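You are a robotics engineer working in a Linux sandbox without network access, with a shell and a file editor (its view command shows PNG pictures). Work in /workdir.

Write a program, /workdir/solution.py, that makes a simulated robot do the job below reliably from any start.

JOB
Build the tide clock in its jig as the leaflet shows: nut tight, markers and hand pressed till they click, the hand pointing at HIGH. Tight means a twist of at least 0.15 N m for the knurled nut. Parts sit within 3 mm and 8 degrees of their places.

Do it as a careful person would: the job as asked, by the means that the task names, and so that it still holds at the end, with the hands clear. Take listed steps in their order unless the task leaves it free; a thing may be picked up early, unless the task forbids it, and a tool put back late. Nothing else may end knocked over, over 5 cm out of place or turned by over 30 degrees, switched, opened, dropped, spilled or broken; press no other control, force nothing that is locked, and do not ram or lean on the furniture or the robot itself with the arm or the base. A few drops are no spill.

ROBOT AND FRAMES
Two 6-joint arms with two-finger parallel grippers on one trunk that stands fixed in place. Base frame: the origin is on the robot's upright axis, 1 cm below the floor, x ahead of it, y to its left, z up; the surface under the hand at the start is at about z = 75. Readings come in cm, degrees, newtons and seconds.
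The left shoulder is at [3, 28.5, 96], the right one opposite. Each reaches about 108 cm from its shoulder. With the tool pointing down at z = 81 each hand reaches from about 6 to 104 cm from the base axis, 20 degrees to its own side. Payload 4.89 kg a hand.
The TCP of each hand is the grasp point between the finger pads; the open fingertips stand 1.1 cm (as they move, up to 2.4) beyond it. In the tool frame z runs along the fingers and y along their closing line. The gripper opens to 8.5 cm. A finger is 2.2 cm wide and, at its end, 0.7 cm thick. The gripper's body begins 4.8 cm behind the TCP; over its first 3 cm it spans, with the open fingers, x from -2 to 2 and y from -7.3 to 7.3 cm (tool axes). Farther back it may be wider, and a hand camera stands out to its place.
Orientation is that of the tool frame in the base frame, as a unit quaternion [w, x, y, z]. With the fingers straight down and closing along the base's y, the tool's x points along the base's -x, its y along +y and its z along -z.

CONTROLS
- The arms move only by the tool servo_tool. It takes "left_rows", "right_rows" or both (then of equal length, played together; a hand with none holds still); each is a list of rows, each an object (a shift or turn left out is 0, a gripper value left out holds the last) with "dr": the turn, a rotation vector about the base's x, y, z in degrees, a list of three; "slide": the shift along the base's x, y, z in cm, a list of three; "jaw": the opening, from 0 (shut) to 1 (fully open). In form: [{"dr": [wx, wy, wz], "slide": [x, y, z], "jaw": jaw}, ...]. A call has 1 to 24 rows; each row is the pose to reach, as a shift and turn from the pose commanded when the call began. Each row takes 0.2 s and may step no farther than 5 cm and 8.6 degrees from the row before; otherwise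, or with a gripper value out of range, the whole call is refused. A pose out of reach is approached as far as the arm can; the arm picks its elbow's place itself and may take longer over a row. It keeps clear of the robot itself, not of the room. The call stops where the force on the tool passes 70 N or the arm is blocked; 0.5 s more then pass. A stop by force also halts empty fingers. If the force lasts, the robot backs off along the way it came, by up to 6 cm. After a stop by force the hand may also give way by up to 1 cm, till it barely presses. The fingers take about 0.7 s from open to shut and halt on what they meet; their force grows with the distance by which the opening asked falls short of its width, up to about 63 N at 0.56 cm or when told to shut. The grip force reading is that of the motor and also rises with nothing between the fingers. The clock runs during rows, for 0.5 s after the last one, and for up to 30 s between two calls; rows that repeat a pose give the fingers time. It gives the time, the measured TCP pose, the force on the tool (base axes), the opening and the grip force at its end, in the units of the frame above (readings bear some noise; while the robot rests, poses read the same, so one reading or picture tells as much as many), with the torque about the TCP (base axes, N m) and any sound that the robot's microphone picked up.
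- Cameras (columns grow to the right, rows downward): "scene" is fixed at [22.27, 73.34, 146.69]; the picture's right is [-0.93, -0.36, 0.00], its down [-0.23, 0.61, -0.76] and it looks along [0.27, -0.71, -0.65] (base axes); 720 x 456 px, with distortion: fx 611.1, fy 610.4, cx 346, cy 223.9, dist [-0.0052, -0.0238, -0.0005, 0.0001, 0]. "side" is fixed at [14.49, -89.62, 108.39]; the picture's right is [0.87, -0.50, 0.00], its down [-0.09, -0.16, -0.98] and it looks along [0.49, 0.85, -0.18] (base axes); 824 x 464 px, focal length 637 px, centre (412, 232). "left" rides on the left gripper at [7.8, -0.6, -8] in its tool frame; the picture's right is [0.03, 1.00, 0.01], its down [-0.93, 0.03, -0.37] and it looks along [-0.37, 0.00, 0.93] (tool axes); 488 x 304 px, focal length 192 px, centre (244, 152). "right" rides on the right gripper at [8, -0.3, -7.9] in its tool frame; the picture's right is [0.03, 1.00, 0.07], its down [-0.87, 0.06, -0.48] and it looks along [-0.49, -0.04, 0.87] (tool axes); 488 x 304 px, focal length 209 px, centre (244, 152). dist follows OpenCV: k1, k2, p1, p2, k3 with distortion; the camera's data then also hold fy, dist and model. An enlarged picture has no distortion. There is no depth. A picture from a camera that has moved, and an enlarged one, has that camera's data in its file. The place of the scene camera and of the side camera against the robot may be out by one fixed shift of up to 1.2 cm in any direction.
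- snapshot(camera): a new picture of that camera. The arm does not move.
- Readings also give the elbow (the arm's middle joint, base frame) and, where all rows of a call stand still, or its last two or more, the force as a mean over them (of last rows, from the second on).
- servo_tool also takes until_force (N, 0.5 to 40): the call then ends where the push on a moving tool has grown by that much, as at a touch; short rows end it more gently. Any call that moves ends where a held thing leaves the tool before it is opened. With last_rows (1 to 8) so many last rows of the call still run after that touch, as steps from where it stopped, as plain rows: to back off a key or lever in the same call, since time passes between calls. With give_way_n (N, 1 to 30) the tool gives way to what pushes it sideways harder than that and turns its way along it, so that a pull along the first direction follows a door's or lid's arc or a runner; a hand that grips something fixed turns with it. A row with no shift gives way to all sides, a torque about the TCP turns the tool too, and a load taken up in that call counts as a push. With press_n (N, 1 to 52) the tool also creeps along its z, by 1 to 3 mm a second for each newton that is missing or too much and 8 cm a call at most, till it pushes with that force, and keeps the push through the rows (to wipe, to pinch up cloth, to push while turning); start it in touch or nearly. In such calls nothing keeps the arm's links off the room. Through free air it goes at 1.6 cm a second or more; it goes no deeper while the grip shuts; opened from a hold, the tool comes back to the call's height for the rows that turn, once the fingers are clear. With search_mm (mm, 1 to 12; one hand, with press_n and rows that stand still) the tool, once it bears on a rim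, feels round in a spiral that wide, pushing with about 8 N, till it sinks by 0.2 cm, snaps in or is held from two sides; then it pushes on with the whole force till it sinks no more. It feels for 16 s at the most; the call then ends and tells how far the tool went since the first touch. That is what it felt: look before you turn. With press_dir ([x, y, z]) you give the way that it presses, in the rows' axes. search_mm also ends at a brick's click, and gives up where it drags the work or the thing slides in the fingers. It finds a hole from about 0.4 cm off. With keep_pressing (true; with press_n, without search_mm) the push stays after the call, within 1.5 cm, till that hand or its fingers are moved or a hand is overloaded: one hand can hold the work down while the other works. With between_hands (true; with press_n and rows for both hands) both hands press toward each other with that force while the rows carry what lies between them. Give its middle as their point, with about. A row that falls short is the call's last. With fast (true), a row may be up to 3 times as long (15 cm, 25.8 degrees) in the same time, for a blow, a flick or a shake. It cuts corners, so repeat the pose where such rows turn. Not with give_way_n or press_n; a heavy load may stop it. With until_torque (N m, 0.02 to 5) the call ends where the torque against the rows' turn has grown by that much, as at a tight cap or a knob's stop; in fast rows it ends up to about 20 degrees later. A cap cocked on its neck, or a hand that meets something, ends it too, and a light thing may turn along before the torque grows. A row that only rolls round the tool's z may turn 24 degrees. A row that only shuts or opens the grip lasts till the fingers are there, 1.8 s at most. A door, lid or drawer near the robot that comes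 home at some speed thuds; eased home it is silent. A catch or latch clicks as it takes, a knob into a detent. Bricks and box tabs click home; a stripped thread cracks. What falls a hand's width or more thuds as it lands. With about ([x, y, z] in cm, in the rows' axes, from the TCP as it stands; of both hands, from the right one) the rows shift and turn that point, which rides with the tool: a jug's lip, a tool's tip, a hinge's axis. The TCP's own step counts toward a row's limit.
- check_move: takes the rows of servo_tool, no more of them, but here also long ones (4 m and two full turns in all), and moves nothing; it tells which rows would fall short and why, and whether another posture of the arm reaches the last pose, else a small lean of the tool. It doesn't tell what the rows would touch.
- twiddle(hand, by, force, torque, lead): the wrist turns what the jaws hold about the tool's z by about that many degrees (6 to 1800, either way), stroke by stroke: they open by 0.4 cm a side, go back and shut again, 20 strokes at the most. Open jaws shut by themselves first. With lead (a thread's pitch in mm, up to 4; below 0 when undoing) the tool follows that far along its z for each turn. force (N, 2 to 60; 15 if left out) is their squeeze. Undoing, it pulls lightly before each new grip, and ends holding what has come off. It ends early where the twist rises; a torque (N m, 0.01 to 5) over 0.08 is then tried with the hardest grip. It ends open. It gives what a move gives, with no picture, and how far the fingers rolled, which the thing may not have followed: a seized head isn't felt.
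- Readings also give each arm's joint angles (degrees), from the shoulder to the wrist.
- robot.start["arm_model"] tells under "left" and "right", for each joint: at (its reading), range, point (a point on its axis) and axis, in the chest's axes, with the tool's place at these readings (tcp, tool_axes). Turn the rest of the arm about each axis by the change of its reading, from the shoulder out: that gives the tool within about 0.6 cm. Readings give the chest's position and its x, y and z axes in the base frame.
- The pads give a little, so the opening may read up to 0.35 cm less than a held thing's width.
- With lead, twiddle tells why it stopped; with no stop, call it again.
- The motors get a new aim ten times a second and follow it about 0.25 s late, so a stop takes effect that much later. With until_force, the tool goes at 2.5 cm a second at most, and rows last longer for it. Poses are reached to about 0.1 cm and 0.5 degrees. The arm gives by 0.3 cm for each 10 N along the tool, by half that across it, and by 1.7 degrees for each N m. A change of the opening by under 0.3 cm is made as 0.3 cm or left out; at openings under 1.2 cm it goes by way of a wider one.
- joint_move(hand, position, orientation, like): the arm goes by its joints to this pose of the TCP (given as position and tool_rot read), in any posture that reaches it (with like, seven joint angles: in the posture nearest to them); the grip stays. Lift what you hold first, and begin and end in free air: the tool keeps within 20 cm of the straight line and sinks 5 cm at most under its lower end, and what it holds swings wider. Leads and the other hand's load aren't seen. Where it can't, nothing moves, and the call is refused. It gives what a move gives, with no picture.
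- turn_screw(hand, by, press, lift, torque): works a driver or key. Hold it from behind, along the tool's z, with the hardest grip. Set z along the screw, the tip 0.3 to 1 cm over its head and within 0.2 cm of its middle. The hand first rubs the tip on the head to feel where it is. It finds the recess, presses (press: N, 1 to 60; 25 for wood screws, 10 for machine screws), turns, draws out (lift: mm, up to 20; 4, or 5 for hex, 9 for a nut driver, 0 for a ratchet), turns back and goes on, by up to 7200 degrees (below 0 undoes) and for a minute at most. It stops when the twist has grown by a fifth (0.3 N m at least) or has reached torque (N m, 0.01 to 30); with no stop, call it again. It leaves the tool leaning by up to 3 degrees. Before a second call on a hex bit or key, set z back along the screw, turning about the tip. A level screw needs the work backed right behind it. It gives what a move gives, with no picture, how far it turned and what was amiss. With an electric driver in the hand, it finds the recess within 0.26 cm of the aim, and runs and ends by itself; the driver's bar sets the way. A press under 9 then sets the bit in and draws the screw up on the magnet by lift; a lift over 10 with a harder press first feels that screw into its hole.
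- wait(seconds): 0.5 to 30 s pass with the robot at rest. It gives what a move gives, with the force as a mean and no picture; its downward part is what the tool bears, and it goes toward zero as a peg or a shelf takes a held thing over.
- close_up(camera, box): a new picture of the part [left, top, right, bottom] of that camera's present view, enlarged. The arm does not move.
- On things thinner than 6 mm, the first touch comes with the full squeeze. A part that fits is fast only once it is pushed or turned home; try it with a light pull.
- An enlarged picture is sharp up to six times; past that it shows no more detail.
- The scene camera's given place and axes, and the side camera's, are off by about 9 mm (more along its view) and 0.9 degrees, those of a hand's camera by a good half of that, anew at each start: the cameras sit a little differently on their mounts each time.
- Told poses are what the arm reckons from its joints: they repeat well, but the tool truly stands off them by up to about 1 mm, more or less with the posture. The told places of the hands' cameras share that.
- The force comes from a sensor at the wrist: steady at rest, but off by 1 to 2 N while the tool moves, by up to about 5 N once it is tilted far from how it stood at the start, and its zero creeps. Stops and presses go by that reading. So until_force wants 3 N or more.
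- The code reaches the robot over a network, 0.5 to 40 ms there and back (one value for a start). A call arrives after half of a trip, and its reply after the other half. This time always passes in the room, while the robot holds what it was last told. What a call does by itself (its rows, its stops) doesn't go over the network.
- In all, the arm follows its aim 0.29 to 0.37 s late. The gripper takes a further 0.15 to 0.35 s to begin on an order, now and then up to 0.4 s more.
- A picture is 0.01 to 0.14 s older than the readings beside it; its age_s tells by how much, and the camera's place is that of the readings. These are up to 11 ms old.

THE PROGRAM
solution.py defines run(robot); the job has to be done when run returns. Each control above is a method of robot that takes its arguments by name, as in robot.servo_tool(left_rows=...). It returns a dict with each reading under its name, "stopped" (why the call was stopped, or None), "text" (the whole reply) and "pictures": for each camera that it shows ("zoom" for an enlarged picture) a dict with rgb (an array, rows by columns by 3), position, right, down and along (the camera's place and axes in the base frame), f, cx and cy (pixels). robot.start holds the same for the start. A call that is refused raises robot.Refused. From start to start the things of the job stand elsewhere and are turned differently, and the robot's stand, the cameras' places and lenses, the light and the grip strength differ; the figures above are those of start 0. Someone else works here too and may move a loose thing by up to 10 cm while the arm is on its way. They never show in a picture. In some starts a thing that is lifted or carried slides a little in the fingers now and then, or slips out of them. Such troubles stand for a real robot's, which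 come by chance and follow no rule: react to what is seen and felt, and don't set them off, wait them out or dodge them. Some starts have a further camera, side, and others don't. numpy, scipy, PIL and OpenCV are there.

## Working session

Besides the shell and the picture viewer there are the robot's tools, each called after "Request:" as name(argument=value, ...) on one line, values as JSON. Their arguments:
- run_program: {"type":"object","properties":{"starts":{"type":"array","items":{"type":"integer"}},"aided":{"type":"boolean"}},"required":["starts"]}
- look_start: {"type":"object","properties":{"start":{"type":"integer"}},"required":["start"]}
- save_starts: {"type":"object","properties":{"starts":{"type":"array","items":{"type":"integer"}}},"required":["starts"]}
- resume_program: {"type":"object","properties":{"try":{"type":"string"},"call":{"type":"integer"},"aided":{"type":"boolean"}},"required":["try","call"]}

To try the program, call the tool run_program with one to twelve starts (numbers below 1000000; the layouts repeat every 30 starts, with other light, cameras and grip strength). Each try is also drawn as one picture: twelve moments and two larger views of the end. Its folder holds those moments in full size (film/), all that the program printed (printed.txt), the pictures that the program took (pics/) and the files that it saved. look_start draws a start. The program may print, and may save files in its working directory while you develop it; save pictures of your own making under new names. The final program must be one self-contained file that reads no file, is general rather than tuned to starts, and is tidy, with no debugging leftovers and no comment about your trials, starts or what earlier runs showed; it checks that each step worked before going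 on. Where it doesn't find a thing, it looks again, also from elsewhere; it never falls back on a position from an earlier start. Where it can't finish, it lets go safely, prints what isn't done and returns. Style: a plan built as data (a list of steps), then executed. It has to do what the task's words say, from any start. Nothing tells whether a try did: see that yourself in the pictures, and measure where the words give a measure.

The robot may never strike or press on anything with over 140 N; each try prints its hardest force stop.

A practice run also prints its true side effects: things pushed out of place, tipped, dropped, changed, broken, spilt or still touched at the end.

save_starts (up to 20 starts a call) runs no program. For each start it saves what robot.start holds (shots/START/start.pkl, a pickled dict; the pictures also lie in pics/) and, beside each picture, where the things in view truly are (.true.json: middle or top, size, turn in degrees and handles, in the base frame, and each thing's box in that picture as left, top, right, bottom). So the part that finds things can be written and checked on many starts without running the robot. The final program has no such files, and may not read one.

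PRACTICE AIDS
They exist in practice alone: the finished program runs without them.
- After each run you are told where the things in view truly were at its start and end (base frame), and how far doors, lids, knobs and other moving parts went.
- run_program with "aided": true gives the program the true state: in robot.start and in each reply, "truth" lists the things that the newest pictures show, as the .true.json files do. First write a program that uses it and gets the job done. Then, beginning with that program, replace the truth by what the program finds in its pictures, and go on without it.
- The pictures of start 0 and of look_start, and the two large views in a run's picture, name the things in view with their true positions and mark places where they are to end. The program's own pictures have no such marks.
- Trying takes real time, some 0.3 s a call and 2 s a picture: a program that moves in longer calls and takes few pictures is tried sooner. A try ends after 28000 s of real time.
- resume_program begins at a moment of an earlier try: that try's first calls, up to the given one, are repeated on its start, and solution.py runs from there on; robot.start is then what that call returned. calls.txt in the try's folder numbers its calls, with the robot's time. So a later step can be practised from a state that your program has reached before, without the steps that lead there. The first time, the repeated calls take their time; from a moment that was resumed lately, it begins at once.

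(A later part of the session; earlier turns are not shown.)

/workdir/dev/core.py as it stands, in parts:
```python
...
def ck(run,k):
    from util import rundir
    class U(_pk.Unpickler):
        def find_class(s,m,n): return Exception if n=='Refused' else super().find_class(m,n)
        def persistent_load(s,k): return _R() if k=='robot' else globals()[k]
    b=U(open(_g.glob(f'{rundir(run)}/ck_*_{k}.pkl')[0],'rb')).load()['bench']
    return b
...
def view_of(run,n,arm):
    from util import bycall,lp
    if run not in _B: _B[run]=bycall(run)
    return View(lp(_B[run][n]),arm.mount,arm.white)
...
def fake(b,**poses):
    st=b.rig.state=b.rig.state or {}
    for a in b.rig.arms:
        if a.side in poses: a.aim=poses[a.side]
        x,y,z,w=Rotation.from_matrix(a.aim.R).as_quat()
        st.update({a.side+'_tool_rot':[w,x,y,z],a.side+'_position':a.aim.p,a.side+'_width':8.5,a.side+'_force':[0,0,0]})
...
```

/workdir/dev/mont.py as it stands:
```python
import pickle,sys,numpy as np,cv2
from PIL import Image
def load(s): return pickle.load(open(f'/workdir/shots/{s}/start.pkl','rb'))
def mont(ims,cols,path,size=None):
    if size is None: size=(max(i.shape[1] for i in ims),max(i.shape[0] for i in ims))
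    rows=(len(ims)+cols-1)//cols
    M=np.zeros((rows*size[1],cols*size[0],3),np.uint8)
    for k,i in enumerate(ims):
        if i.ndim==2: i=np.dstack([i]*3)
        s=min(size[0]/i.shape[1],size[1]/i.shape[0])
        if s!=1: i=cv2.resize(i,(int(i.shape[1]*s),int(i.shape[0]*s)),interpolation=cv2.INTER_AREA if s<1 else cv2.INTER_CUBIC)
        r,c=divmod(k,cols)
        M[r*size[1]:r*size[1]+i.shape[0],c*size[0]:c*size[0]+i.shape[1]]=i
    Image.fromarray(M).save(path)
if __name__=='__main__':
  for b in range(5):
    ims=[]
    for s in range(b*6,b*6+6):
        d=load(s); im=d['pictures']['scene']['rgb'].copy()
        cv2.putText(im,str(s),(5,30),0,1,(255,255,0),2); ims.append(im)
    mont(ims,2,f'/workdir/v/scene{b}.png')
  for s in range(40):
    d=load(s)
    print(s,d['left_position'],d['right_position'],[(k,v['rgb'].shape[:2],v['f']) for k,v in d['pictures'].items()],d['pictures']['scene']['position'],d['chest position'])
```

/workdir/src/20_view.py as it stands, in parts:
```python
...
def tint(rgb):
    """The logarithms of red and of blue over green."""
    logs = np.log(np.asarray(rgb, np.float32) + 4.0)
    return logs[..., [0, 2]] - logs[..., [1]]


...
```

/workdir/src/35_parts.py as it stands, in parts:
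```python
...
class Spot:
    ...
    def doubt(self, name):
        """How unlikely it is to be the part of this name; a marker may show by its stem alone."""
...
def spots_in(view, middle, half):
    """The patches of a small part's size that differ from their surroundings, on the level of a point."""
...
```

```bash
cd /workdir && cat src/65_dial.py src/70_job.py src/80_run.py; cat dev/build.sh dev/full.py dev/trace.py dev/res.sh dev/l.sh
```

```text
# ---------------------------------------------------------------- carrying the dial between both hands

SPREAD = 7.0                                # the fingers' opening along the dial's edge
SQUEEZE = 11.0                              # newtons
DIAL_ENTRY = SPINDLE_TOP - CASE_HEIGHT
# How far a hand leans outward, and how high over the dial's underside its fingers' corners bear.
STANCES = ((12, -0.25), (4, -0.25), (25, 0.35), (40, 0.4), (55, 0.45), (10, 0.8))


def edge_grip(scale, side, facing, lean, level):
    """The dial's pose in the frame of a hand that bears on one edge, its camera facing in (1) or out (-1)."""
    R = turn(Y * lean) @ tool(90 - 90 * facing)
    corner = R @ [0.75 * facing, 0, fingertip(SPREAD) - 0.35]
    hand = Pose(np.array([scale * DIAL_HALF + 0.35, 0, level - scale * DIAL_THICK]) - corner, R)
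    return hand.holding(Pose(np.zeros(3), turn(-Z * side), scale))


def inward(grip):
    """The direction from a hand to the dial's middle, in the tool's frame."""
    return unit(grip.p - grip.axis * (grip.p @ grip.axis))


def apart(grips, gap):
    return {arm: grip.shifted(gap * inward(grip)) for arm, grip in grips.items()}


def dial_ways(bench, start, goal):
    """The corners of the dial's way over the spindle, turning either way round."""
    top = max(start.p[2] + 2.0, goal.p[2] + 2.0, bench.jig.world(Z * (SPINDLE_TOP + DIAL_THICK))[2] + 1.8)
    angle = wrap(goal.yaw - start.yaw)
    for whole in (angle, angle - 360 * np.sign(angle))[:1 + (abs(angle) > 150)]:
        yield tuple(Pose(np.r_[start.towards(goal, t).p[:2], top], turn(Z * (start.yaw + t * whole)), start.s)
                    for t in (0, 0.5, 1))


def dial_plans(bench, start, goal, limit):
    """Grips for both hands with the way on which they can carry the dial, the surest first.

    The line between the hands turns by no more than `limit` degrees from straight across.
    """
    obstacles, plans = bench.obstacles(DIAL_BODY), []
    for way, side in itertools.product(dial_ways(bench, start, goal), (0, 90, 180, 270)):
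        stations, options = [start.shifted(5 * Z)] + glide(start, (start,) + way + (goal,), 4.0), {}
        crossing = max(abs(wrap(station.yaw + side - 90)) for station in stations)
        corners = np.vstack([station.world(DIAL_BODY) for station in glide(way[0], way, 4.0)])
        if crossing > limit or obstacles.distance(corners).min() < 0.5:
            continue
        for arm in bench.rig.arms:
            options[arm] = []
            for (rank, stance), facing in itertools.product(enumerate(STANCES), (1, -1)):
                grip = edge_grip(start.s, side + 90 - 90 * arm.sign, facing, *stance)
                poses = [station.holder(grip) for station in stations]
                wide = [station.holder(grip.shifted(1.2 * inward(grip))) for station in (start, goal)]
                if (all(map(arm.reaches, poses + wide)) and np.abs(np.diff([arm.roll(p) for p in poses])).max() < 90
                        and all(obstacles.room(arm, pose, SPREAD) > 0.1 for pose in wide + poses)):
                    options[arm].append((rank, grip, poses))
        for left, right in itertools.product(*options.values()):
            plans.append((left[0] + right[0] + (crossing / 60) ** 2, way, left, right))
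    for cost, way, left, right in sorted(plans, key=lambda plan: plan[0]):
        if all(bench.rig.can_follow({arm: thinned(arm.path(arm.aim, poses[0]), 6) + thinned(poses[phase::3], 18)
                                     for arm, (_, _, poses) in zip(bench.rig.arms, (left, right))})
               for phase in range(3)):
            note("dial plan", cost, left[0], right[0], left[2][0], right[2][0])
            yield {bench.left: left[1], bench.right: right[1]}, way


def next_dial_move(bench, seat):
    """Grips, way and goal for the dial: its seat, or first a turn on the spot where the arms would cross too far."""
    dial = bench.dial
    angle = wrap(seat.yaw - dial.yaw)
    for to_seat, on_the_spot in ((110, 55), (140, 100), (180, 180)):
        turns = [(dial.spun(step * np.sign(angle)), on_the_spot) for step in np.arange(abs(angle), 15, -10)]
        for goal, limit in [(seat, to_seat)] + turns:
            for grips, way in dial_plans(bench, dial, goal, limit):
                return grips, way, goal, DIAL_ENTRY if goal is seat else 0.5
    raise Setback("the hands cannot both get at the dial")


def squeezing_force(grips, unloaded):
    return np.mean([(unloaded[arm] - arm.pose.R.T @ arm.force) @ inward(grip) for arm, grip in grips.items()])


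def squeeze(rig, grips, dial, unloaded):
    """Moves the hands together or apart till they hold the dial firmly; returns the new grips."""
    for _ in range(12):
        force = squeezing_force(grips, unloaded)
        note("squeeze", force)
        if abs(force - SQUEEZE) < 2.5:
            return grips
        grips = apart(grips, np.clip((force - SQUEEZE) / 35, -0.2, 0.2))
        rig.play({arm: [dial.holder(grip)] * 2 for arm, grip in grips.items()})
    raise Setback("the dial is not between the hands")


def dial_in_view(arm, expected):
    """The dial's pose as the camera of a hand at its edge sees it."""
    pose, share = fit([arm.picture()], expected, face_outline, (0.3, 0.3, 0.1, 1, 1, 2, 0), (8, 4, 2, 2))
    note("dial in view", pose.p - expected.p, turn_between(expected.R, pose.R), share)
    if share < 0.5:
        raise Setback("the dial is not where it should be")
    return pose


def flank_dial(bench, grips):
    """Lowers the hands on either side of the dial."""
    wide = {arm: bench.dial.holder(grip) for arm, grip in apart(grips, 1.2).items()}
    for arm, pose in wide.items():
        bench.travel(arm, pose.shifted(5 * Z), SPREAD)
    if norm(dial_in_view(bench.left, bench.dial).p - bench.dial.p) > 0.4:
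        raise Setback("the dial has been moved")
    if not bench.rig.play({arm: glide(arm.aim, (pose,), 0.4) for arm, pose in wide.items()}, until_force=5):
        raise Setback("the fingers met something beside the dial")


def move_dial(bench, grips, way, goal, entry):
    """Takes the dial between both hands and sets it down at the goal, or else back where it was."""
    rig, start, passed = bench.rig, bench.dial, []
    flank_dial(bench, grips)
    unloaded = {arm: arm.pose.R.T @ arm.force for arm in grips}
    bench.left.dial = bench.right.dial = None
    try:
        rig.play({arm: glide(arm.aim, (start.holder(grip),), 0.25) for arm, grip in grips.items()})
        grips = squeeze(rig, grips, start, unloaded)
        for corner in way:
            carry(rig, grips, corner, stride=0.8)
            passed.append(corner)
            grips = squeeze(rig, grips, corner, unloaded)
        seen = dial_in_view(bench.left, way[-1])
        grips = {arm: arm.aim.holding(seen) for arm in grips}
        if not feel_in(rig, grips, goal, entry, 0.4, -0.3):
            raise Setback("the dial did not go into its place")
        bench.dial = goal
    except Setback:
        if passed and squeezing_force(grips, unloaded) > SQUEEZE / 3:
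            carry(rig, grips, *passed[::-1], stride=0.8)
            feel_in(rig, grips, start, 0.5, np.inf, -0.3)
        raise
    finally:
        aside = {arm: arm.aim.shifted(-1.3 * arm.aim.R @ inward(grip)) for arm, grip in grips.items()}
        rig.play({arm: glide(arm.aim, (pose, pose.shifted(6 * Z)), 0.5) for arm, pose in aside.items()})


# ---------------------------------------------------------------- the steps of the job

NUT_START, NUT_TORQUE, THREAD_PITCH = 0.85, 0.25, 1.0   # cm over the dial's face, N m, mm
HAND_SEAT = 1.23
HARDEST_PRESS = 62.0
ATTEMPTS = 5


def fit_movement(bench):
    part = bring(bench, "movement", None)
    let_go(bench.arm)
    views = from_two_sides(bench, bench.arm, bench.jig.p + 2 * Z, 22, 13)
    part.pose, share = fit(views, part.pose, movement_outline, (0.3, 0.3, 0.3, 3, 3, 3, 0), (8, 4, 2, 2), "hues")
    off = bench.jig.holding(part.pose)
    note("movement sits", off, share)
    if share < 0.4 or norm(off.p) > 0.3 or norm(turn_between(np.eye(3), off.R)) > 4:
        raise Setback("the movement does not sit in the jig's pocket")
    part.fitted = True


def fit_dial(bench):
    seat = Pose(bench.jig.world(Z * (CASE_HEIGHT + DIAL_THICK)), bench.jig.R, bench.scale)
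    seat.p[:2] = (seat.p[:2] + bench.parts[0].pose.world(Z * THREAD_TOP)[:2]) / 2
    for _ in range(7):
        bench.park(bench.right)
        bench.arm = bench.left
        try:
            measure_dial(bench, bench.left)
        except Setback:
            find_dial(bench, bench.left)
            measure_dial(bench, bench.left)
        note("dial off", seat.holding(bench.dial))
        if norm(bench.dial.p - seat.p) < 0.3 and norm(turn_between(bench.dial.R, seat.R)) < 2.5:
            return
        move_dial(bench, *next_dial_move(bench, seat))
    raise Setback("the dial does not lie in the jig")


def fit_washer(bench):
    part = bring(bench, "washer", np.zeros(3))
    let_go(bench.arm)
    part.pose = bench.seat(np.zeros(3))
    if not stands_there(bench.look(bench.arm, part.middle, 19, 6, Z - 0.3 * X), part, 0.4):
        raise Setback("the washer does not lie on the dial")
    part.fitted = True


def fit_nut(bench):
    part = waiting(bench, "nut") or bring(bench, "nut", Z * NUT_START)
    arm, height = bench.arm, NUT_START
    R = tool(arm.aim.yaw + 180)
    if not arm.held:
        bench.travel(arm, pinch(bench.dial.world(4 * Z), R, 0.25, 2 * NUT_RADIUS))
    arm.held = part.grip = None
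    part.pose, part.seated = bench.seat(Z * WASHER_THICK), True
    for _ in range(7):
        arm.go(pinch(bench.dial.world(Z * (height + 0.48)), R, 0.25, 2 * NUT_RADIUS), stride=0.25,
               opening=2 * NUT_RADIUS + 0.9)
        reply = bench.rig.call("twiddle", hand=arm.side, by=1800, force=20, torque=NUT_TORQUE, lead=THREAD_PITCH)
        arm.aim, height = arm.pose, max(WASHER_THICK, height - 0.3)
        arm.set_jaws(2 * NUT_RADIUS + 0.9)
        if "torque asked" in str(reply["stopped"]):
            break
    else:
        raise Setback("the nut does not come tight")
    arm.shift(3.5 * Z, stride=0.8)
    bench.left.dial = bench.right.dial = None
    measure_dial(bench, arm)
    if not stands_there(bench.look(arm, part.middle, 19, 7, Z - X), part):
        raise Setback("the nut is not down on the washer")
    part.fitted = True


def waiting(bench, name):
    """The part of this name that stands at its seat and is not yet made fast, if there is one."""
    return next((part for part in bench.parts if part.name == name and not part.fitted), None)


def push_till_click(rig, arm, clicks, most):
    """Presses down harder and harder till a click has been heard, and eases off again."""
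    start = arm.pose
    unloaded = arm.force[2] - 25 * (start.p[2] - arm.aim.p[2])
    while rig.clicks == clicks and arm.force[2] - unloaded < most and start.p[2] - arm.pose.p[2] < 1.0:
        if not arm.shift(-0.3 * Z):
            break
    arm.go(Pose(np.r_[arm.aim.p[:2], arm.pose.p[2]], arm.aim.R), stride=0.8)
    return rig.clicks > clicks


def press_home(bench, part, height, clicks):
    """Presses on a part that stands in its seat with the shut fingers, unless it has clicked already."""
    arm, top = bench.arm, part.pose.world(Z * height)
    if bench.rig.clicks == clicks:
        felt = bench.touch(arm, top, part)
        note("proud", felt - top[2])
        clicked = push_till_click(bench.rig, arm, clicks, HARDEST_PRESS)
        note("pressed", arm.pose.world(pad_rim(0.0))[:, 2].min() - top[2])
        arm.shift(3 * Z)
        if not clicked:
            raise Setback("the %s did not click" % part.name)
    part.fitted = True


def fit_marker(bench, hour, colour):
    clicks, part = bench.rig.clicks, waiting(bench, colour + " marker")
    if not part:
        part = bring(bench, colour + " marker", HOURS[hour])
        let_go(bench.arm)
        part.pose, part.seated = bench.seat(HOURS[hour]), True
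    press_home(bench, part, HEAD_HEIGHT, clicks)


def fit_hand(bench):
    clicks, part = bench.rig.clicks, waiting(bench, "hand")
    if not part:
        part = bring(bench, "hand", Z * HAND_SEAT)
        push_till_click(bench.rig, bench.arm, clicks, 25.0)
        let_go(bench.arm)
        part.pose, part.seated = bench.seat(Z * HAND_SEAT), True
    press_home(bench, part, HUB_HEIGHT, clicks)


def inspect(bench, markers):
    """Checks in a last look that every marker and the hand are as the leaflet shows."""
    view = bench.look(bench.arm, bench.dial.p, 26, 20, Z - 0.1 * X)
    for hour, colour in markers:
        if marker_colour(tint_at(view, bench.dial.world(HOURS[hour] + ring(0.5, 1.3, 12)))) != colour:
            raise Setback("the marker at %d o'clock is not %s" % (hour or 12, colour))
    hand, share = fit([view], bench.seat(Z * HAND_SEAT), hand_outline, (0.1, 0.1, 0, 0, 0, 8, 0), (8, 4, 2), "hues")
    note("hand", bench.dial.holding(hand), share)
    if share < 0.5 or abs(wrap(hand.yaw - bench.dial.yaw)) > 7:
        raise Setback("the hand does not point at HIGH")


def recover(bench):
    """Frees the hands after a setback and drops what is no longer sure."""
    for arm in bench.rig.arms:
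        part = arm.held
        if part and arm.opening > HANDLING[part.kind].width * bench.scale - 0.35:
            arm.shift(Z * np.clip(bench.table + 12 - arm.pose.p[2], 0, 4), stride=0.8)
            lay_down(bench, arm)
            continue
        if part:
            part.pose = arm.pose.carrying(part.grip)
            arm.held = part.grip = None
        if arm.pose.p[2] < bench.table + 12:
            arm.set_jaws(arm.opening + 0.6)
            arm.shift(4 * Z, stride=0.8)
    for part in [part for part in bench.parts if not part.fitted]:
        if not (part.seated and stands_there(bench.look(bench.arm, part.middle, 22, 9), part, 0.45)):
            forget(bench, part)


def assembly(marker_steps):
    """The leaflet's steps as (what is done, how, further arguments)."""
    markers = [marker for step in marker_steps for marker in step]
    return ([("set the movement into the jig", fit_movement, ()),
             ("lay the dial over the movement", fit_dial, ()),
             ("look over the small parts", look_over_parts, ()),
             ("put the washer on", fit_washer, ()),
             ("screw the nut tight", fit_nut, ())]
            + [("press the %s marker in at %d o'clock" % (colour, hour or 12), fit_marker, (hour, colour))
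               for hour, colour in markers]
            + [("press the hand on, pointing at HIGH", fit_hand, ()),
               ("check the finished clock", inspect, (markers,))])


def persist(bench, title, action, arguments):
    """Carries out one step, trying again after setbacks."""
    for attempt in range(ATTEMPTS):
        try:
            if attempt:
                recover(bench)
            return action(bench, *arguments)
        except bench.rig.mishaps as setback:
            print("%s: %s" % (title, setback))
            note("SETBACK", title, repr(setback), where(setback))
    raise Setback("could not " + title)


def run(robot):
    bench, remaining = Bench(robot), [("find the dial, the jig and the leaflet", take_stock, ())]
    try:
        remaining = assembly(persist(bench, *remaining[0]))
        while remaining:
            persist(bench, *remaining[0])
            remaining.pop(0)
        print("The tide clock is built.")
    except (Setback, robot.Refused) as setback:
        print("Stopped: %s. Not done: %s." % (setback, "; ".join(title for title, _, _ in remaining)))
    for arm in bench.rig.arms:
        try:
            bench.park(arm)
        except (Setback, robot.Refused):
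            arm.shift(5 * Z)
#!/bin/bash
# build.sh [dev files...]: all of src, then the dev files
cd /workdir; cat src/*.py > solution.py
for f in "$@"; do cat dev/$f.py >> solution.py; done
python -m py_compile solution.py && wc -l solution.py
_BLOB=None
def run(robot):
    robot=_Proxy(robot);k0=0
    try:
        if _BLOB:
            import base64;d=restore(robot,base64.b64decode(_BLOB));b,steps,k0=d['bench'],d['steps'],d.get('k',0)
        else:
            b=Bench(robot);steps=persist(b,'stock',take_stock,());note(steps)
        for k,step in enumerate(assembly(steps)):
            if k<k0: continue
            if k>=globals().get('_STOP',99): break
            checkpoint(b,str(k),steps=steps,k=k);note('STEP',step[0])
            persist(b,*step)
        else: print('DONE');note('DONE')
        for a in b.rig.arms: b.park(a)
    except Exception: note(_tb.format_exc()); print(_tb.format_exc()[-400:])

# ---- dev tracing
import pickle as _pk, io as _io, time as _time, traceback as _tb
np.set_printoptions(precision=2,suppress=True,linewidth=250)
_LOG=open('log.txt','w'); NCALL=[0]; VERB=[True]; _T=[0.0]
def note(*a):
    print(f'#{NCALL[0]}',*[f'{x:.3f}' if isinstance(x,(float,np.floating)) else x for x in a],file=_LOG,flush=True)
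def where(e): return ' '.join(f.name for f in _tb.extract_tb(e.__traceback__)[1:])
class _Proxy:
    def __init__(s,r): s._r=r; s.start=r.start; s.Refused=r.Refused
    def __getattr__(s,n):
        f=getattr(s._r,n)
        def g(**k):
            dt=_time.process_time()-_T[0]
            if dt>4: note('  . cpu',dt)
            NCALL[0]+=1
            try: r=f(**k)
            finally: _T[0]=_time.process_time()
            if n in('snapshot','close_up'): note('  . pic',k.get('camera'))
            if n=='check_move' and 'every row is in reach' not in r['text']: note('  . check',r['text'][:200].replace('\n',' '))
            return r
        return g
_call=Rig.call
def _tcall(self,control,**kw):
    r=_call(self,control,**kw)
    extra={k:v for k,v in r.items() if not k.startswith(('left_','right_','chest','left j','right j')) and k not in('text','pictures','truth','time_s') and v is not None}
    if extra.get('stopped'): extra={k:v for k,v in extra.items() if not k.startswith('stopped ')};extra['stopped']=extra['stopped'].replace('the force on the tool changed by as much as was asked','FORCE').split('; the commanded')[0]
    o={k:v for k,v in kw.items() if not k.endswith('_rows')}
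    s=f"  . t{r['time_s']} {control if control!='servo_tool' else ''} {o or ''}"
    for a in self.arms:
        if a.side+'_rows' in kw or kw.get('hand')==a.side: s+=f" {a.side[0].upper()}{a.pose.p} F{a.force} T{a.torque} w{a.opening} g{r[a.side+'_grasp_force']}"
    if any(k not in('stopped','heard') for k in extra) and control=='servo_tool': s='!!'+s
    note(s,extra or '')
    return r
Rig.call=_tcall
Pose.__repr__=lambda s:f"<{s.p} "+(f"axis{heading(s.axis):.0f}" if 12<s.tilt<168 else f"yaw{s.yaw:.1f}")+f" tilt{s.tilt:.1f}>"
class _P(_pk.Pickler):
    def persistent_id(s,o):
        if isinstance(o,_Proxy): return 'robot'
        if isinstance(o,type) and globals().get(o.__name__) is o and o.__module__==Pose.__module__: return o.__name__
def checkpoint(bench,tag,**more):
    st=bench.rig.state; bench.rig.state=None
    with open(f'ck_{NCALL[0]}_{tag}.pkl','wb') as f: _P(f,protocol=1).dump(dict(bench=bench,n=NCALL[0],**more))
    bench.rig.state=st; note('CHECKPOINT',tag)
def restore(robot,blob):
    class U(_pk.Unpickler):
        def persistent_load(s,k): return robot if k=='robot' else globals()[k]
    d=U(_io.BytesIO(blob)).load(); d['bench'].rig.state=robot.start; NCALL[0]=d['n']
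    return d
#!/bin/bash
# res.sh RUNDIR K [STOP] [extra dev files]: build a program that resumes at step K
cd /workdir; f=$(ls runs/$1/ck_*_$2.pkl | tail -1); dev/build.sh trace full "${@:4}" >/dev/null
echo "_BLOB='$(base64 -w0 $f)'" >> solution.py; echo "_STOP=${3:-99}" >> solution.py; echo $f
#!/bin/bash
# l.sh RUN [from [to [width]]]: notes of a run
f=$(ls /workdir/runs/${1/./_start}/log.txt /workdir/runs/$1_*/log.txt 2>/dev/null | head -1)
awk -v a=${2:-0} -v b=${3:-99999} '{n=substr($1,2)+0; if ($1!~/^#/ || (n>=a && n<=b)) print}' $f | grep -E "${ALL:+.|}"'twiddle|!!|heard|cpu|\. check|^#[0-9]+ +[a-zA-Z]|^[^#]' | grep -v -e CHECKP -e '\. pic' | sed -e 's/ s[01]\.[0-9]*>/>/g' -e "s/{'hand.*lead': 1.0}//" -e 's/  */ /g' | cut -c1-${4:-170}
```

```bash
cd /workdir && grep -n "scrap" runs/021_start41/log.txt; grep -n "STEP" runs/021_start41/log.txt | tail -2; dev/l.sh 021.41 640 900 220 | head -60; cat dev/p.py dev/core.py dev/util.py dev/ed.py
```

```text
176:#181 scrap None
674:#574 STEP press the aqua marker in at 11 o'clock
732:#625 STEP press the hand on, pointing at HIGH
#646 stands marker [0. 0. 0.] 0.000
#646 stands marker [0. 0. 0.] 0.000
#646 stands marker [0. 0. 0.] 0.000
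#658 made out nut <[ 63.31 -30.61 76.35] axis71 tilt90.0> 0.469 [ 0.74 -0.44]
#670 made out marker <[ 56.53 -37.07 75.33] axis-61 tilt99.3> 0.500 [ 0.24 -0.12]
#676 made out hand <[ 52.52 -36.99 77.36] axis34 tilt112.2> 0.599 [ 0.75 -0.44]
#679 take hand <[ 52.52 -36.99 77.36] axis34 tilt112.2> left <[ 52.63 -35.69 79.29] axis-71 tilt165.0> -8.947 2.787 False
#680 stands hand [0. 0.04 0. ] 0.574
#682 gripped 0.910 1.424
#682 SETBACK press the hand on, pointing at HIGH Setback('the hand was not gripped') fit_hand bring fetch take
#691 made out hand <[ 51.84 -37.07 77.33] axis34 tilt115.1> 0.614 [ 0.75 -0.43]
#694 take hand <[ 51.84 -37.07 77.33] axis34 tilt115.1> left <[ 51.58 -35.74 79.21] axis-56 tilt150.0> -8.408 2.777 False
#696 gripped 0.910 1.424
#696 SETBACK press the hand on, pointing at HIGH Setback('the hand was not gripped') fit_hand bring fetch take
#705 made out hand <[ 51.68 -37.51 77.16] axis32 tilt112.6> 0.460 [ 0.77 -0.44]
#714 stands marker [0. 0. 0.] 0.000
#714 stands marker [0. 0. 0.] 0.000
#714 stands marker [0. 0. 0.] 0.000
#717 stands washer [-0.05 0.02 0. ] 0.405
#732 stands marker [0. 0. 0.] 0.000
#732 stands marker [0. 0. 0.] 0.000
#738 made out hand <[ 51.65 -37.54 77.28] axis35 tilt113.3> 0.620 [ 0.76 -0.43]
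#741 take hand <[ 51.65 -37.54 77.28] axis35 tilt113.3> left <[ 51.9 -36.71 79.18] axis-70 tilt150.0> -2.597 2.794 False
#743 gripped 0.880 1.424
#743 SETBACK press the hand on, pointing at HIGH Setback('the hand was not gripped') fit_hand bring fetch take
#743 Traceback (most recent call last):
 File "solution.py", line 2218, in run
 persist(b,*step)
 ~~~~~~~^^^^^^^^^
 File "solution.py", line 2139, in persist
 raise Setback("could not " + title)
<run_path>.Setback: could not press the hand on, pointing at HIGH
"p.py RUN COLS callno... : montage of pictures by call number"
import sys;sys.path.insert(0,'/workdir/dev')
from util import *
B=bycall(sys.argv[1]);ims=[]
for a in sys.argv[3:]:
  for n in range(int(a.split(':')[0]),int(a.split(':')[-1])+1):
    if n in B:
        im=np.array(Image.open(B[n]).convert('RGB'))
        if im.shape[1]==488: im=im[::-1,::-1].copy()
        cv2.putText(im,str(n),(3,18),0,.6,(255,255,0),2); ims.append(im)
c=int(sys.argv[2]); w=min(488,1400//c)
mont(ims,c,'/workdir/v/m.png',size=(w,w*304//488))
import glob as _g
for _f in sorted(_g.glob('/workdir/src/*.py')): exec(compile(open(_f).read(),_f,'exec'))
np.set_printoptions(precision=3,suppress=True,linewidth=170)
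def top(views,F,xr,yr,res,grid=1,gain=1.3):
    xs=np.arange(xr[1],xr[0],-res);ys=np.arange(yr[1],yr[0],-res)
    M=np.zeros((len(xs),len(ys),3),np.float32)
    for v in views:
        im,ok=v.flat(F,xs,ys);M[ok]=im[ok]
    M=np.clip(M*gain,0,255).astype(np.uint8)
    if grid:
      for x in np.arange(np.ceil(xr[0]/grid)*grid,xr[1],grid):
        r=int(round((xr[1]-x)/res))
        cv2.putText(M,f'{x:g}',(0,r+4),0,.35,(255,0,255),1)
        for y in np.arange(np.ceil(yr[0]/grid)*grid,yr[1],grid):
            c=int(round((yr[1]-y)/res));M[max(r-1,0):r+1,max(c-1,0):c+1]=(255,0,255)
            cv2.putText(M,f'{y:g}',(c-6,10),0,.35,(255,0,255),1)
    return M
Pose.__repr__=lambda s:f"<{s.p.round(2)} yaw{s.yaw:.1f} tilt{s.tilt:.1f} s{s.s:.4f}>"
def note(*a): print(*[f'{x:.3f}' if isinstance(x,(float,np.floating)) else x for x in a])
import pickle as _pk
class _R:
    def check_move(s,**k): return {'text':'every row is in reach'}
def ck(run,k):
    from util import rundir
    class U(_pk.Unpickler):
        def find_class(s,m,n): return Exception if n=='Refused' else super().find_class(m,n)
        def persistent_load(s,k): return _R() if k=='robot' else globals()[k]
    b=U(open(_g.glob(f'{rundir(run)}/ck_*_{k}.pkl')[0],'rb')).load()['bench']
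    return b
_B={}
def view_of(run,n,arm):
    from util import bycall,lp
    if run not in _B: _B[run]=bycall(run)
    return View(lp(_B[run][n]),arm.mount,arm.white)
def _rep(s):
    if 20<s.tilt<160: return f"<{s.p.round(2)} axis{heading(s.axis):.1f} tilt{s.tilt:.1f}>"
    return f"<{s.p.round(2)} yaw{s.yaw:.1f} tilt{s.tilt:.1f}>"
Pose.__repr__=_rep
def fake(b,**poses):
    st=b.rig.state=b.rig.state or {}
    for a in b.rig.arms:
        if a.side in poses: a.aim=poses[a.side]
        x,y,z,w=Rotation.from_matrix(a.aim.R).as_quat()
        st.update({a.side+'_tool_rot':[w,x,y,z],a.side+'_position':a.aim.p,a.side+'_width':8.5,a.side+'_force':[0,0,0]})
def hand_of(run,n,arm):
    return view_of(run,n,arm).told.holder(arm.bracket)
import json,glob,numpy as np,cv2,os,sys
from PIL import Image
sys.path.insert(0,'/workdir/dev'); sys.path.insert(0,'/workdir')
from mont import mont,load
def lp(path):
    path=path.replace('.png','').replace('.json','')
    d=json.load(open(path+'.json'))
    for k in('position','right','down','along'): d[k]=np.array(d[k])
    d['rgb']=np.array(Image.open(path+'.png').convert('RGB')); d['name']=os.path.basename(path)
    return d
def pics(run,pat='*'):
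    return [lp(p) for p in sorted(glob.glob(f'/workdir/runs/{run}/pics/{pat}.png'),key=lambda s:int(os.path.basename(s).split('_')[0]))]
def stitch(ps):
    f=ps[0]['f']
    x0=min(-p['cx']*f/p['f'] for p in ps);y0=min(-p['cy']*f/p['f'] for p in ps)
    x1=max((p['rgb'].shape[1]-p['cx'])*f/p['f'] for p in ps);y1=max((p['rgb'].shape[0]-p['cy'])*f/p['f'] for p in ps)
    M=np.zeros((int(y1-y0)+1,int(x1-x0)+1,3),np.uint8)
    for p in ps:
        s=f/p['f']
        A=np.array([[s,0,-p['cx']*s-x0],[0,s,-p['cy']*s-y0]])
        cv2.warpAffine(p['rgb'],A,M.shape[1::-1],dst=M,borderMode=cv2.BORDER_TRANSPARENT)
    return M
def save(a,name): Image.fromarray(np.ascontiguousarray(a)).save('/workdir/v/'+name)
def draw(v,items,up=1,crop=None,gain=1.):
    "items: list of (pose, edges)"
    im=np.clip(v.rgb*gain,0,255).astype(np.uint8)
    im=cv2.resize(im,None,fx=up,fy=up,interpolation=cv2.INTER_CUBIC)
    for pose,edges in items:
        for loc,n in edges:
            if len(loc)==0: continue
            for u in (v.project(pose.world(loc))+.5)*up-.5:
                i,j=int(round(u[1])),int(round(u[0]))
                if 0<=i<im.shape[0] and 0<=j<im.shape[1]: im[i,j]=(255,0,255)
    if crop is not None:
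        c=(v.project(np.array(crop[0]))*up).astype(int);h=int(crop[1]*v.pixels_per_cm(np.array(crop[0]))*up/2)
        im=cv2.getRectSubPix(im,(2*h,2*h),(float(c[0]),float(c[1])))
    return np.ascontiguousarray(im[::-1,::-1])
def rundir(r): return sorted(glob.glob(f'/workdir/runs/{r}')+glob.glob(f'/workdir/runs/{r}_*')+glob.glob('/workdir/runs/'+r.replace('.','_start')))[0]
def bycall(r):
    run=rundir(r)
    fs=[f for f in sorted(glob.glob(f'{run}/pics/*.png'),key=lambda s:int(os.path.basename(s).split('_')[0])) if '/000_' not in f]
    ns=[int(l.split()[0][1:]) for l in open(run+'/log.txt') if '  . pic' in l]
    fs=fs[len(fs)-len(ns):]
    return dict(zip(ns,fs))
def sub(p,*pairs):
    p=_f(p);s=open(p).read()
    for a,b in zip(pairs[::2],pairs[1::2]):
        assert s.count(a)==1,(p,a,s.count(a)); s=s.replace(a,b)
    open(p,'w').write(s)
def cut(p,a,b,new=''):
    p=_f(p);s=open(p).read();i=s.index(a);j=s.index(b,i+1) if b else len(s);open(p,'w').write(s[:i]+new+s[j:])
def _f(p):
    import glob
    return glob.glob(f'/workdir/src/{p}*')[0] if isinstance(p,int) or p[0].isdigit() else '/workdir/'+p
```

```bash
cd /workdir && python dev/p.py 021.41 3 170:182 625:700
```

```text
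(no output)
```

View /workdir/v/m.png

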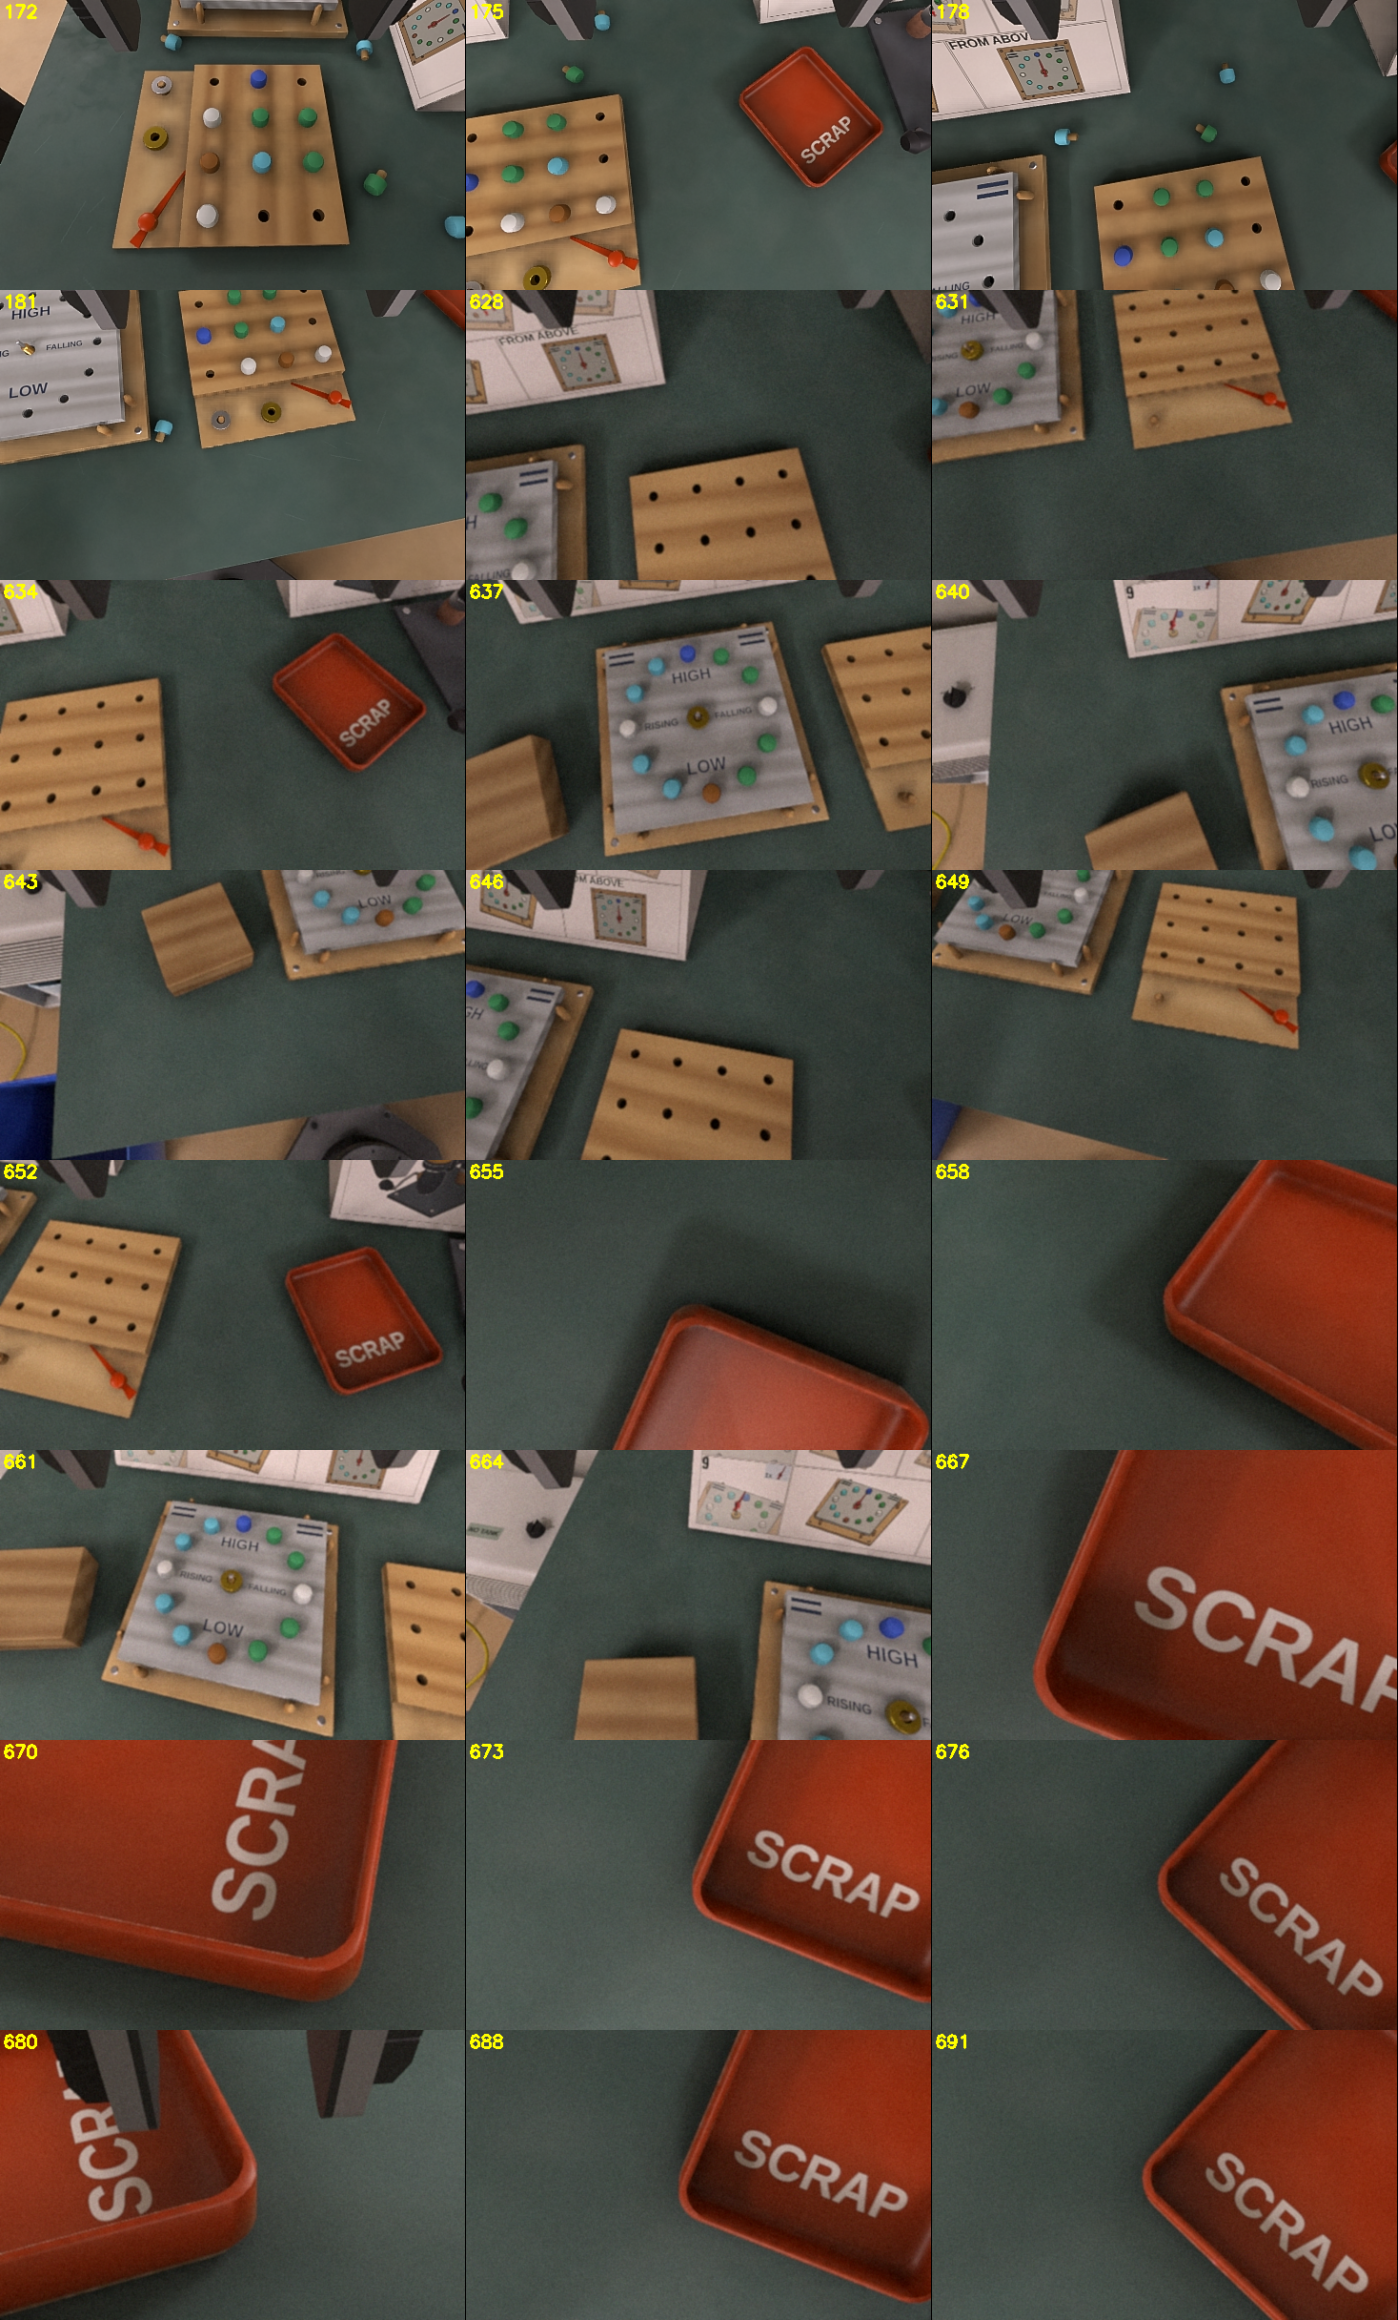

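```bash
cd /workdir && grep -h "made out hand" runs/0{19,20,21}*/log.txt | sed 's/.*> //' | tr '\n' ';'; echo; grep "scrap" runs/02*/log.txt | cut -c6-140; cat > dev/i1.py <<'E'
from core import *
from util import *
run='021.41'
b=ck(run,17);fake(b)
print(b.left.white,b.right.white,b.jig,b.rack)
for s in sorted(b.spots,key=lambda s:s.doubt('hand'))[:8]: print(s.p,s.tint,round(float(s.strength),2),s.name,s.vain_looks,s.doubt('hand'))
for n,a in((172,b.right),(175,b.right),(181,b.right),(631,b.left),(634,b.left),(649,b.left)):
    v=view_of(run,n,a)
    red=((tint(v.smooth)-v.white)[...,0]>0.9)
    k,lab,st,c=cv2.connectedComponentsWithStats(red.astype(np.uint8))
    for i in range(1,k):
        if st[i,4]>40: print(n,st[i,4],np.median((tint(v.smooth)-v.white)[lab==i],0),np.median(v.rgb[lab==i],0))
    for s in spots_in(v,np.r_[b.rack.p[:2],b.table+1],30):
        if s.tint[0]>.7: print('   ',s.p,s.tint,round(float(s.strength),2),s.doubt('hand'))
E
cd dev && python i1.py
```

```text
0.864 [ 1.26 -0.14];0.912 [1.25 0.06];0.696 [ 0.99 -0.07];0.898 [ 0.92 -0.06];0.788 [ 1.13 -0.62];0.481 [ 1.13 -0.  ];0.895 [1.39 0.06];0.824 [1.19 0.38];0.895 [1.27 0.21];0.599 [ 0.75 -0.44];0.614 [ 0.75 -0.43];0.460 [ 0.77 -0.44];0.620 [ 0.76 -0.43];0.778 [ 1.24 -0.03];0.905 [ 0.92 -0.3 ];0.914 [ 1.23 -0.05];
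020_start31/log.txt:#161 scrap (<[ -5.76 -52.31  -1.23] yaw76.9 tilt0.0>, array([13.19, 13.52,  2.4 ]))
020_start32/log.txt:#207 scrap (<[  4.28 -51.13  -1.21] yaw85.0 tilt0.0>, array([12.9, 13.8,  2.4]))
020_start33/log.txt:#160 scrap (<[  5.08 -55.21  -1.2 ] yaw38.1 tilt0.0>, array([14.23, 12.46,  2.4 ]))
020_start34/log.txt:#158 scrap (<[ -6.75 -56.5   -1.12] yaw36.0 tilt0.0>, array([11.62, 14.15,  2.4 ]))
020_start35/log.txt:#159 scrap (<[ -4.8  -50.91  -1.15] yaw34.8 tilt0.0>, array([14.33, 12.43,  2.4 ]))
021_start37/log.txt:#165 scrap (<[  1.35 -46.96  -1.22] yaw35.5 tilt0.0>, array([12.15, 11.76,  2.4 ]))
021_start38/log.txt:#165 scrap (<[ -0.78 -56.58  -1.2 ] yaw55.0 tilt0.0>, array([12.24, 15.66,  2.4 ]))
021_start39/log.txt:#164 scrap (<[  2.76 -50.17  -1.16] yaw21.9 tilt0.0>, array([15.14, 13.2 ,  2.4 ]))
021_start40/log.txt:#166 scrap (<[  3.11 -53.55  -1.17] yaw21.5 tilt0.0>, array([11.45, 12.68,  2.4 ]))
021_start41/log.txt:#181 scrap None
021_start61/log.txt:#165 scrap (<[ -5.67 -52.31  -1.23] yaw76.8 tilt0.0>, array([13.07, 13.4 ,  2.4 ]))
021_start65/log.txt:#161 scrap (<[ -3.53 -49.7   -1.19] yaw36.3 tilt0.0>, array([ 9.38, 12.25,  2.4 ]))
021_start66/log.txt:#196 scrap (<[ -4.23 -55.86  -1.23] yaw50.7 tilt0.0>, array([12.21, 12.35,  2.4 ]))
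[ 0.075 -0.02 ] [ 0.057 -0.015] <[53.9  17.13 76.14] yaw5.7 tilt0.0> <[56.39 -7.96 76.58] yaw6.3 tilt0.0>
[ 62.886 -30.065  75.768] [ 0.779 -0.627] 0.37 None 0 1.5484881947991243
[ 52.881 -36.983  75.768] [ 0.69  -0.356] 0.31 None 0 1.633468851117461
[ 56.224 -36.636  75.768] [ 0.249 -0.133] 0.6 None 0 1.8592759995216093
[ 47.328 -15.767  76.148] [ 1.028 -1.085] 0.9 None 0 2.429200774688299
[ 57.097 -38.118  75.768] [ 0.236 -0.127] 0.27 None 0 2.6303140591616354
[ 45.04  -17.489  76.148] [ 0.148 -0.299] 0.28 None 0 2.7554006394296797
[ 65.715 -33.023  75.768] [ 0.709 -0.399] 0.15 None 0 2.8996268728850727
[ 56.793 -33.444  75.768] [ 0.596 -0.367] 0.15 None 0 3.0602160153668168
172 564 [ 1.101 -1.23 ] [146.  42.   8.]
    [ 47.521 -16.047  75.968] [ 1.02  -1.166] 0.85 2.628417717591535
175 423 [ 1.095 -1.219] [166.  49.  10.]
175 269 [ 0.976 -0.744] [72. 22.  7.]
175 95 [ 0.94 -0.65] [118.  37.  14.]
175 136 [ 0.934 -0.671] [95. 32. 14.]
175 1300 [ 1.059 -0.804] [117.   33.5  11. ]
175 4953 [ 0.976 -0.687] [151.  51.  23.]
    [ 47.47  -15.997  75.968] [ 1.033 -1.115] 0.83 2.5003086057002095
    [ 65.732 -33.473  75.968] [ 0.705 -0.353] 0.15 2.848756573987004
    [ 68.71  -37.714  75.968] [ 0.726 -0.421] 0.29 1.7660683060179816
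181 58 [ 1.226 -1.595] [147.  36.   2.]
181 220 [ 1.108 -1.27 ] [140.5  37.5   5. ]
181 435 [ 1.004 -0.845] [94. 29. 10.]
181 157 [ 0.92  -0.617] [130.  47.  23.]
    [ 47.372 -15.821  75.968] [ 1.024 -1.013] 0.91 2.2593515057214564
    [ 59.146 -31.402  75.968] [ 0.8   -0.616] 0.24 2.4559110902506873
631 48 [ 1.165 -1.112] [126.  30.   4.]
631 193 [ 1.078 -1.149] [131.  36.   6.]
631 413 [ 1.025 -0.789] [74. 22.  7.]
    [ 47.405 -15.946  75.968] [ 1.093 -1.07 ] 0.86 2.3748409973083358
634 456 [ 1.114 -1.241] [155.  43.   8.]
634 82 [ 0.955 -0.723] [96.  30.  11.5]
634 6919 [ 0.999 -0.722] [118.  38.  16.]
    [ 47.423 -15.939  75.968] [ 1.029 -1.042] 0.91 2.3275407320875012
    [ 65.507 -32.549  75.968] [ 0.817 -0.465] 0.17 2.7072601212753113
    [ 67.495 -35.888  75.968] [ 0.771 -0.358] 0.19 2.407890634231051
649 293 [ 1.095 -1.23 ] [137.  38.   6.]
    [ 47.406 -15.907  75.968] [ 1.082 -1.145] 0.9 2.55932363399948
```

```bash
cd /workdir && ls shots | tr '\n' ' '; ls shots/0 shots/0/pics; python -c "
import json
d=json.load(open('shots/0/pics/000_scene.true.json'))
print(type(d))
for t in (d if isinstance(d,list) else d.get('things',d)): print(t)
" | cut -c1-220 | head -40; cat dev/truths.py
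```

```text
0 1 10 11 12 13 14 15 16 17 18 19 2 20 21 22 23 24 25 26 27 28 29 3 30 31 32 33 34 35 36 37 38 39 4 5 6 7 8 9 shots/0:
pics
start.pkl

shots/0/pics:
000_left.json
000_left.png
000_left.true.json
000_right.json
000_right.png
000_right.true.json
000_scene.json
000_scene.png
000_scene.true.json
000_side.json
000_side.png
000_side.true.json
<class 'dict'>
{'name': 'clock movement', 'centre': [39.4, 19.2, 77.3], 'size': [5.4, 7.7, 4.7], 'yaw': 13.0, 'tilt': 0, 'foot_top_z': [75.0, 79.7], 'box': [354, 314, 395, 365]}
{'name': 'tide dial', 'centre': [58.3, 31.4, 79.7], 'size': [17.4, 17.4, 1.2], 'yaw': -14.0, 'tilt': 0, 'foot_top_z': [79.2, 80.3], 'box': [118, 279, 304, 431]}
{'name': 'dial washer', 'centre': [55.5, -9.3, 76.4], 'size': [2.0, 2.0, 0.2], 'yaw': -176.0, 'tilt': 0, 'foot_top_z': [76.3, 76.5], 'box': [338, 192, 349, 199]}
{'name': 'sea glass marker', 'centre': [58.5, -22.4, 76.7], 'size': [1.6, 1.6, 2.3], 'yaw': -84.0, 'tilt': 0, 'foot_top_z': [75.6, 77.8], 'box': [350, 147, 359, 156]}
{'name': 'sea glass marker', 'centre': [51.9, -21.8, 76.2], 'size': [1.6, 1.6, 2.3], 'yaw': 117.0, 'tilt': 90, 'foot_top_z': [75.4, 77.0], 'box': [378, 160, 390, 168]}
{'name': 'sea glass marker', 'centre': [64.5, -29.4, 75.8], 'size': [1.6, 1.6, 2.3], 'yaw': -3.0, 'tilt': 90, 'foot_top_z': [75.0, 76.6], 'box': [334, 129, 345, 138]}
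{'name': 'sea glass marker', 'centre': [64.3, -14.8, 76.7], 'size': [1.6, 1.6, 2.3], 'yaw': -51.0, 'tilt': 0, 'foot_top_z': [75.6, 77.8], 'box': [308, 161, 316, 171]}
{'name': 'sea glass marker', 'centre': [68.7, -15.6, 76.7], 'size': [1.6, 1.6, 2.3], 'yaw': -166.0, 'tilt': 0, 'foot_top_z': [75.6, 77.8], 'box': [289, 155, 298, 164]}
{'name': 'sea glass marker', 'centre': [69.1, -4.2, 75.8], 'size': [1.6, 1.6, 2.3], 'yaw': 69.0, 'tilt': 90, 'foot_top_z': [75.0, 76.6], 'box': [259, 192, 271, 202]}
{'name': 'sea glass marker', 'centre': [56.2, -15.4, 76.2], 'size': [1.6, 1.6, 2.3], 'yaw': 2.0, 'tilt': 90, 'foot_top_z': [75.4, 77.0], 'box': [347, 173, 356, 183]}
{'name': 'sea glass marker', 'centre': [67.2, -24.0, 76.7], 'size': [1.6, 1.6, 2.3], 'yaw': -150.0, 'tilt': 0, 'foot_top_z': [75.6, 77.8], 'box': [313, 134, 321, 144]}
{'name': 'sea glass marker', 'centre': [69.4, -11.4, 76.7], 'size': [1.6, 1.6, 2.3], 'yaw': 20.0, 'tilt': 0, 'foot_top_z': [75.6, 77.8], 'box': [276, 166, 285, 175]}
{'name': 'sea glass marker', 'centre': [68.0, -19.8, 76.7], 'size': [1.6, 1.6, 2.3], 'yaw': -25.0, 'tilt': 0, 'foot_top_z': [75.6, 77.8], 'box': [301, 144, 310, 154]}
{'name': 'sea glass marker', 'centre': [60.7, -9.9, 76.7], 'size': [1.6, 1.6, 2.3], 'yaw': -138.0, 'tilt': 0, 'foot_top_z': [75.6, 77.8], 'box': [315, 180, 324, 190]}
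{'name': 'sea glass marker', 'centre': [63.6, -19.0, 76.7], 'size': [1.6, 1.6, 2.3], 'yaw': 121.0, 'tilt': 0, 'foot_top_z': [75.6, 77.8], 'box': [320, 151, 328, 161]}
{'name': 'knurled nut', 'centre': [41.9, -2.0, 75.4], 'size': [2.1, 2.1, 0.9], 'yaw': 170.0, 'tilt': 0, 'foot_top_z': [75.0, 75.8], 'box': [396, 237, 409, 249]}
import json,glob
def truth(s):
    T={}
    for f in glob.glob(f'/workdir/shots/{s}/pics/*.true.json'):
        for t in json.load(open(f))['things']:
            T[(t['name'],tuple(t['centre']))]=t
    return list(T.values())
if __name__=='__main__':
  for s in range(40):
    T=truth(s)
    o=[]
    for t in sorted(T,key=lambda t:t['name']):
        if t['name']!='sea glass marker': o.append(f"{t['name'].split()[-1]} {t['centre']} y{t['yaw']:.0f} t{t['tilt']} {t['size']}")
    m=[t for t in T if t['name']=='sea glass marker']
    print(s,'; '.join(o))
    print('     ',len(m),{tuple(t['size']) for t in m},{t['centre'][2] for t in m if not t['tilt']},[(t['centre'],t['tilt']) for t in m if t['tilt']])
```

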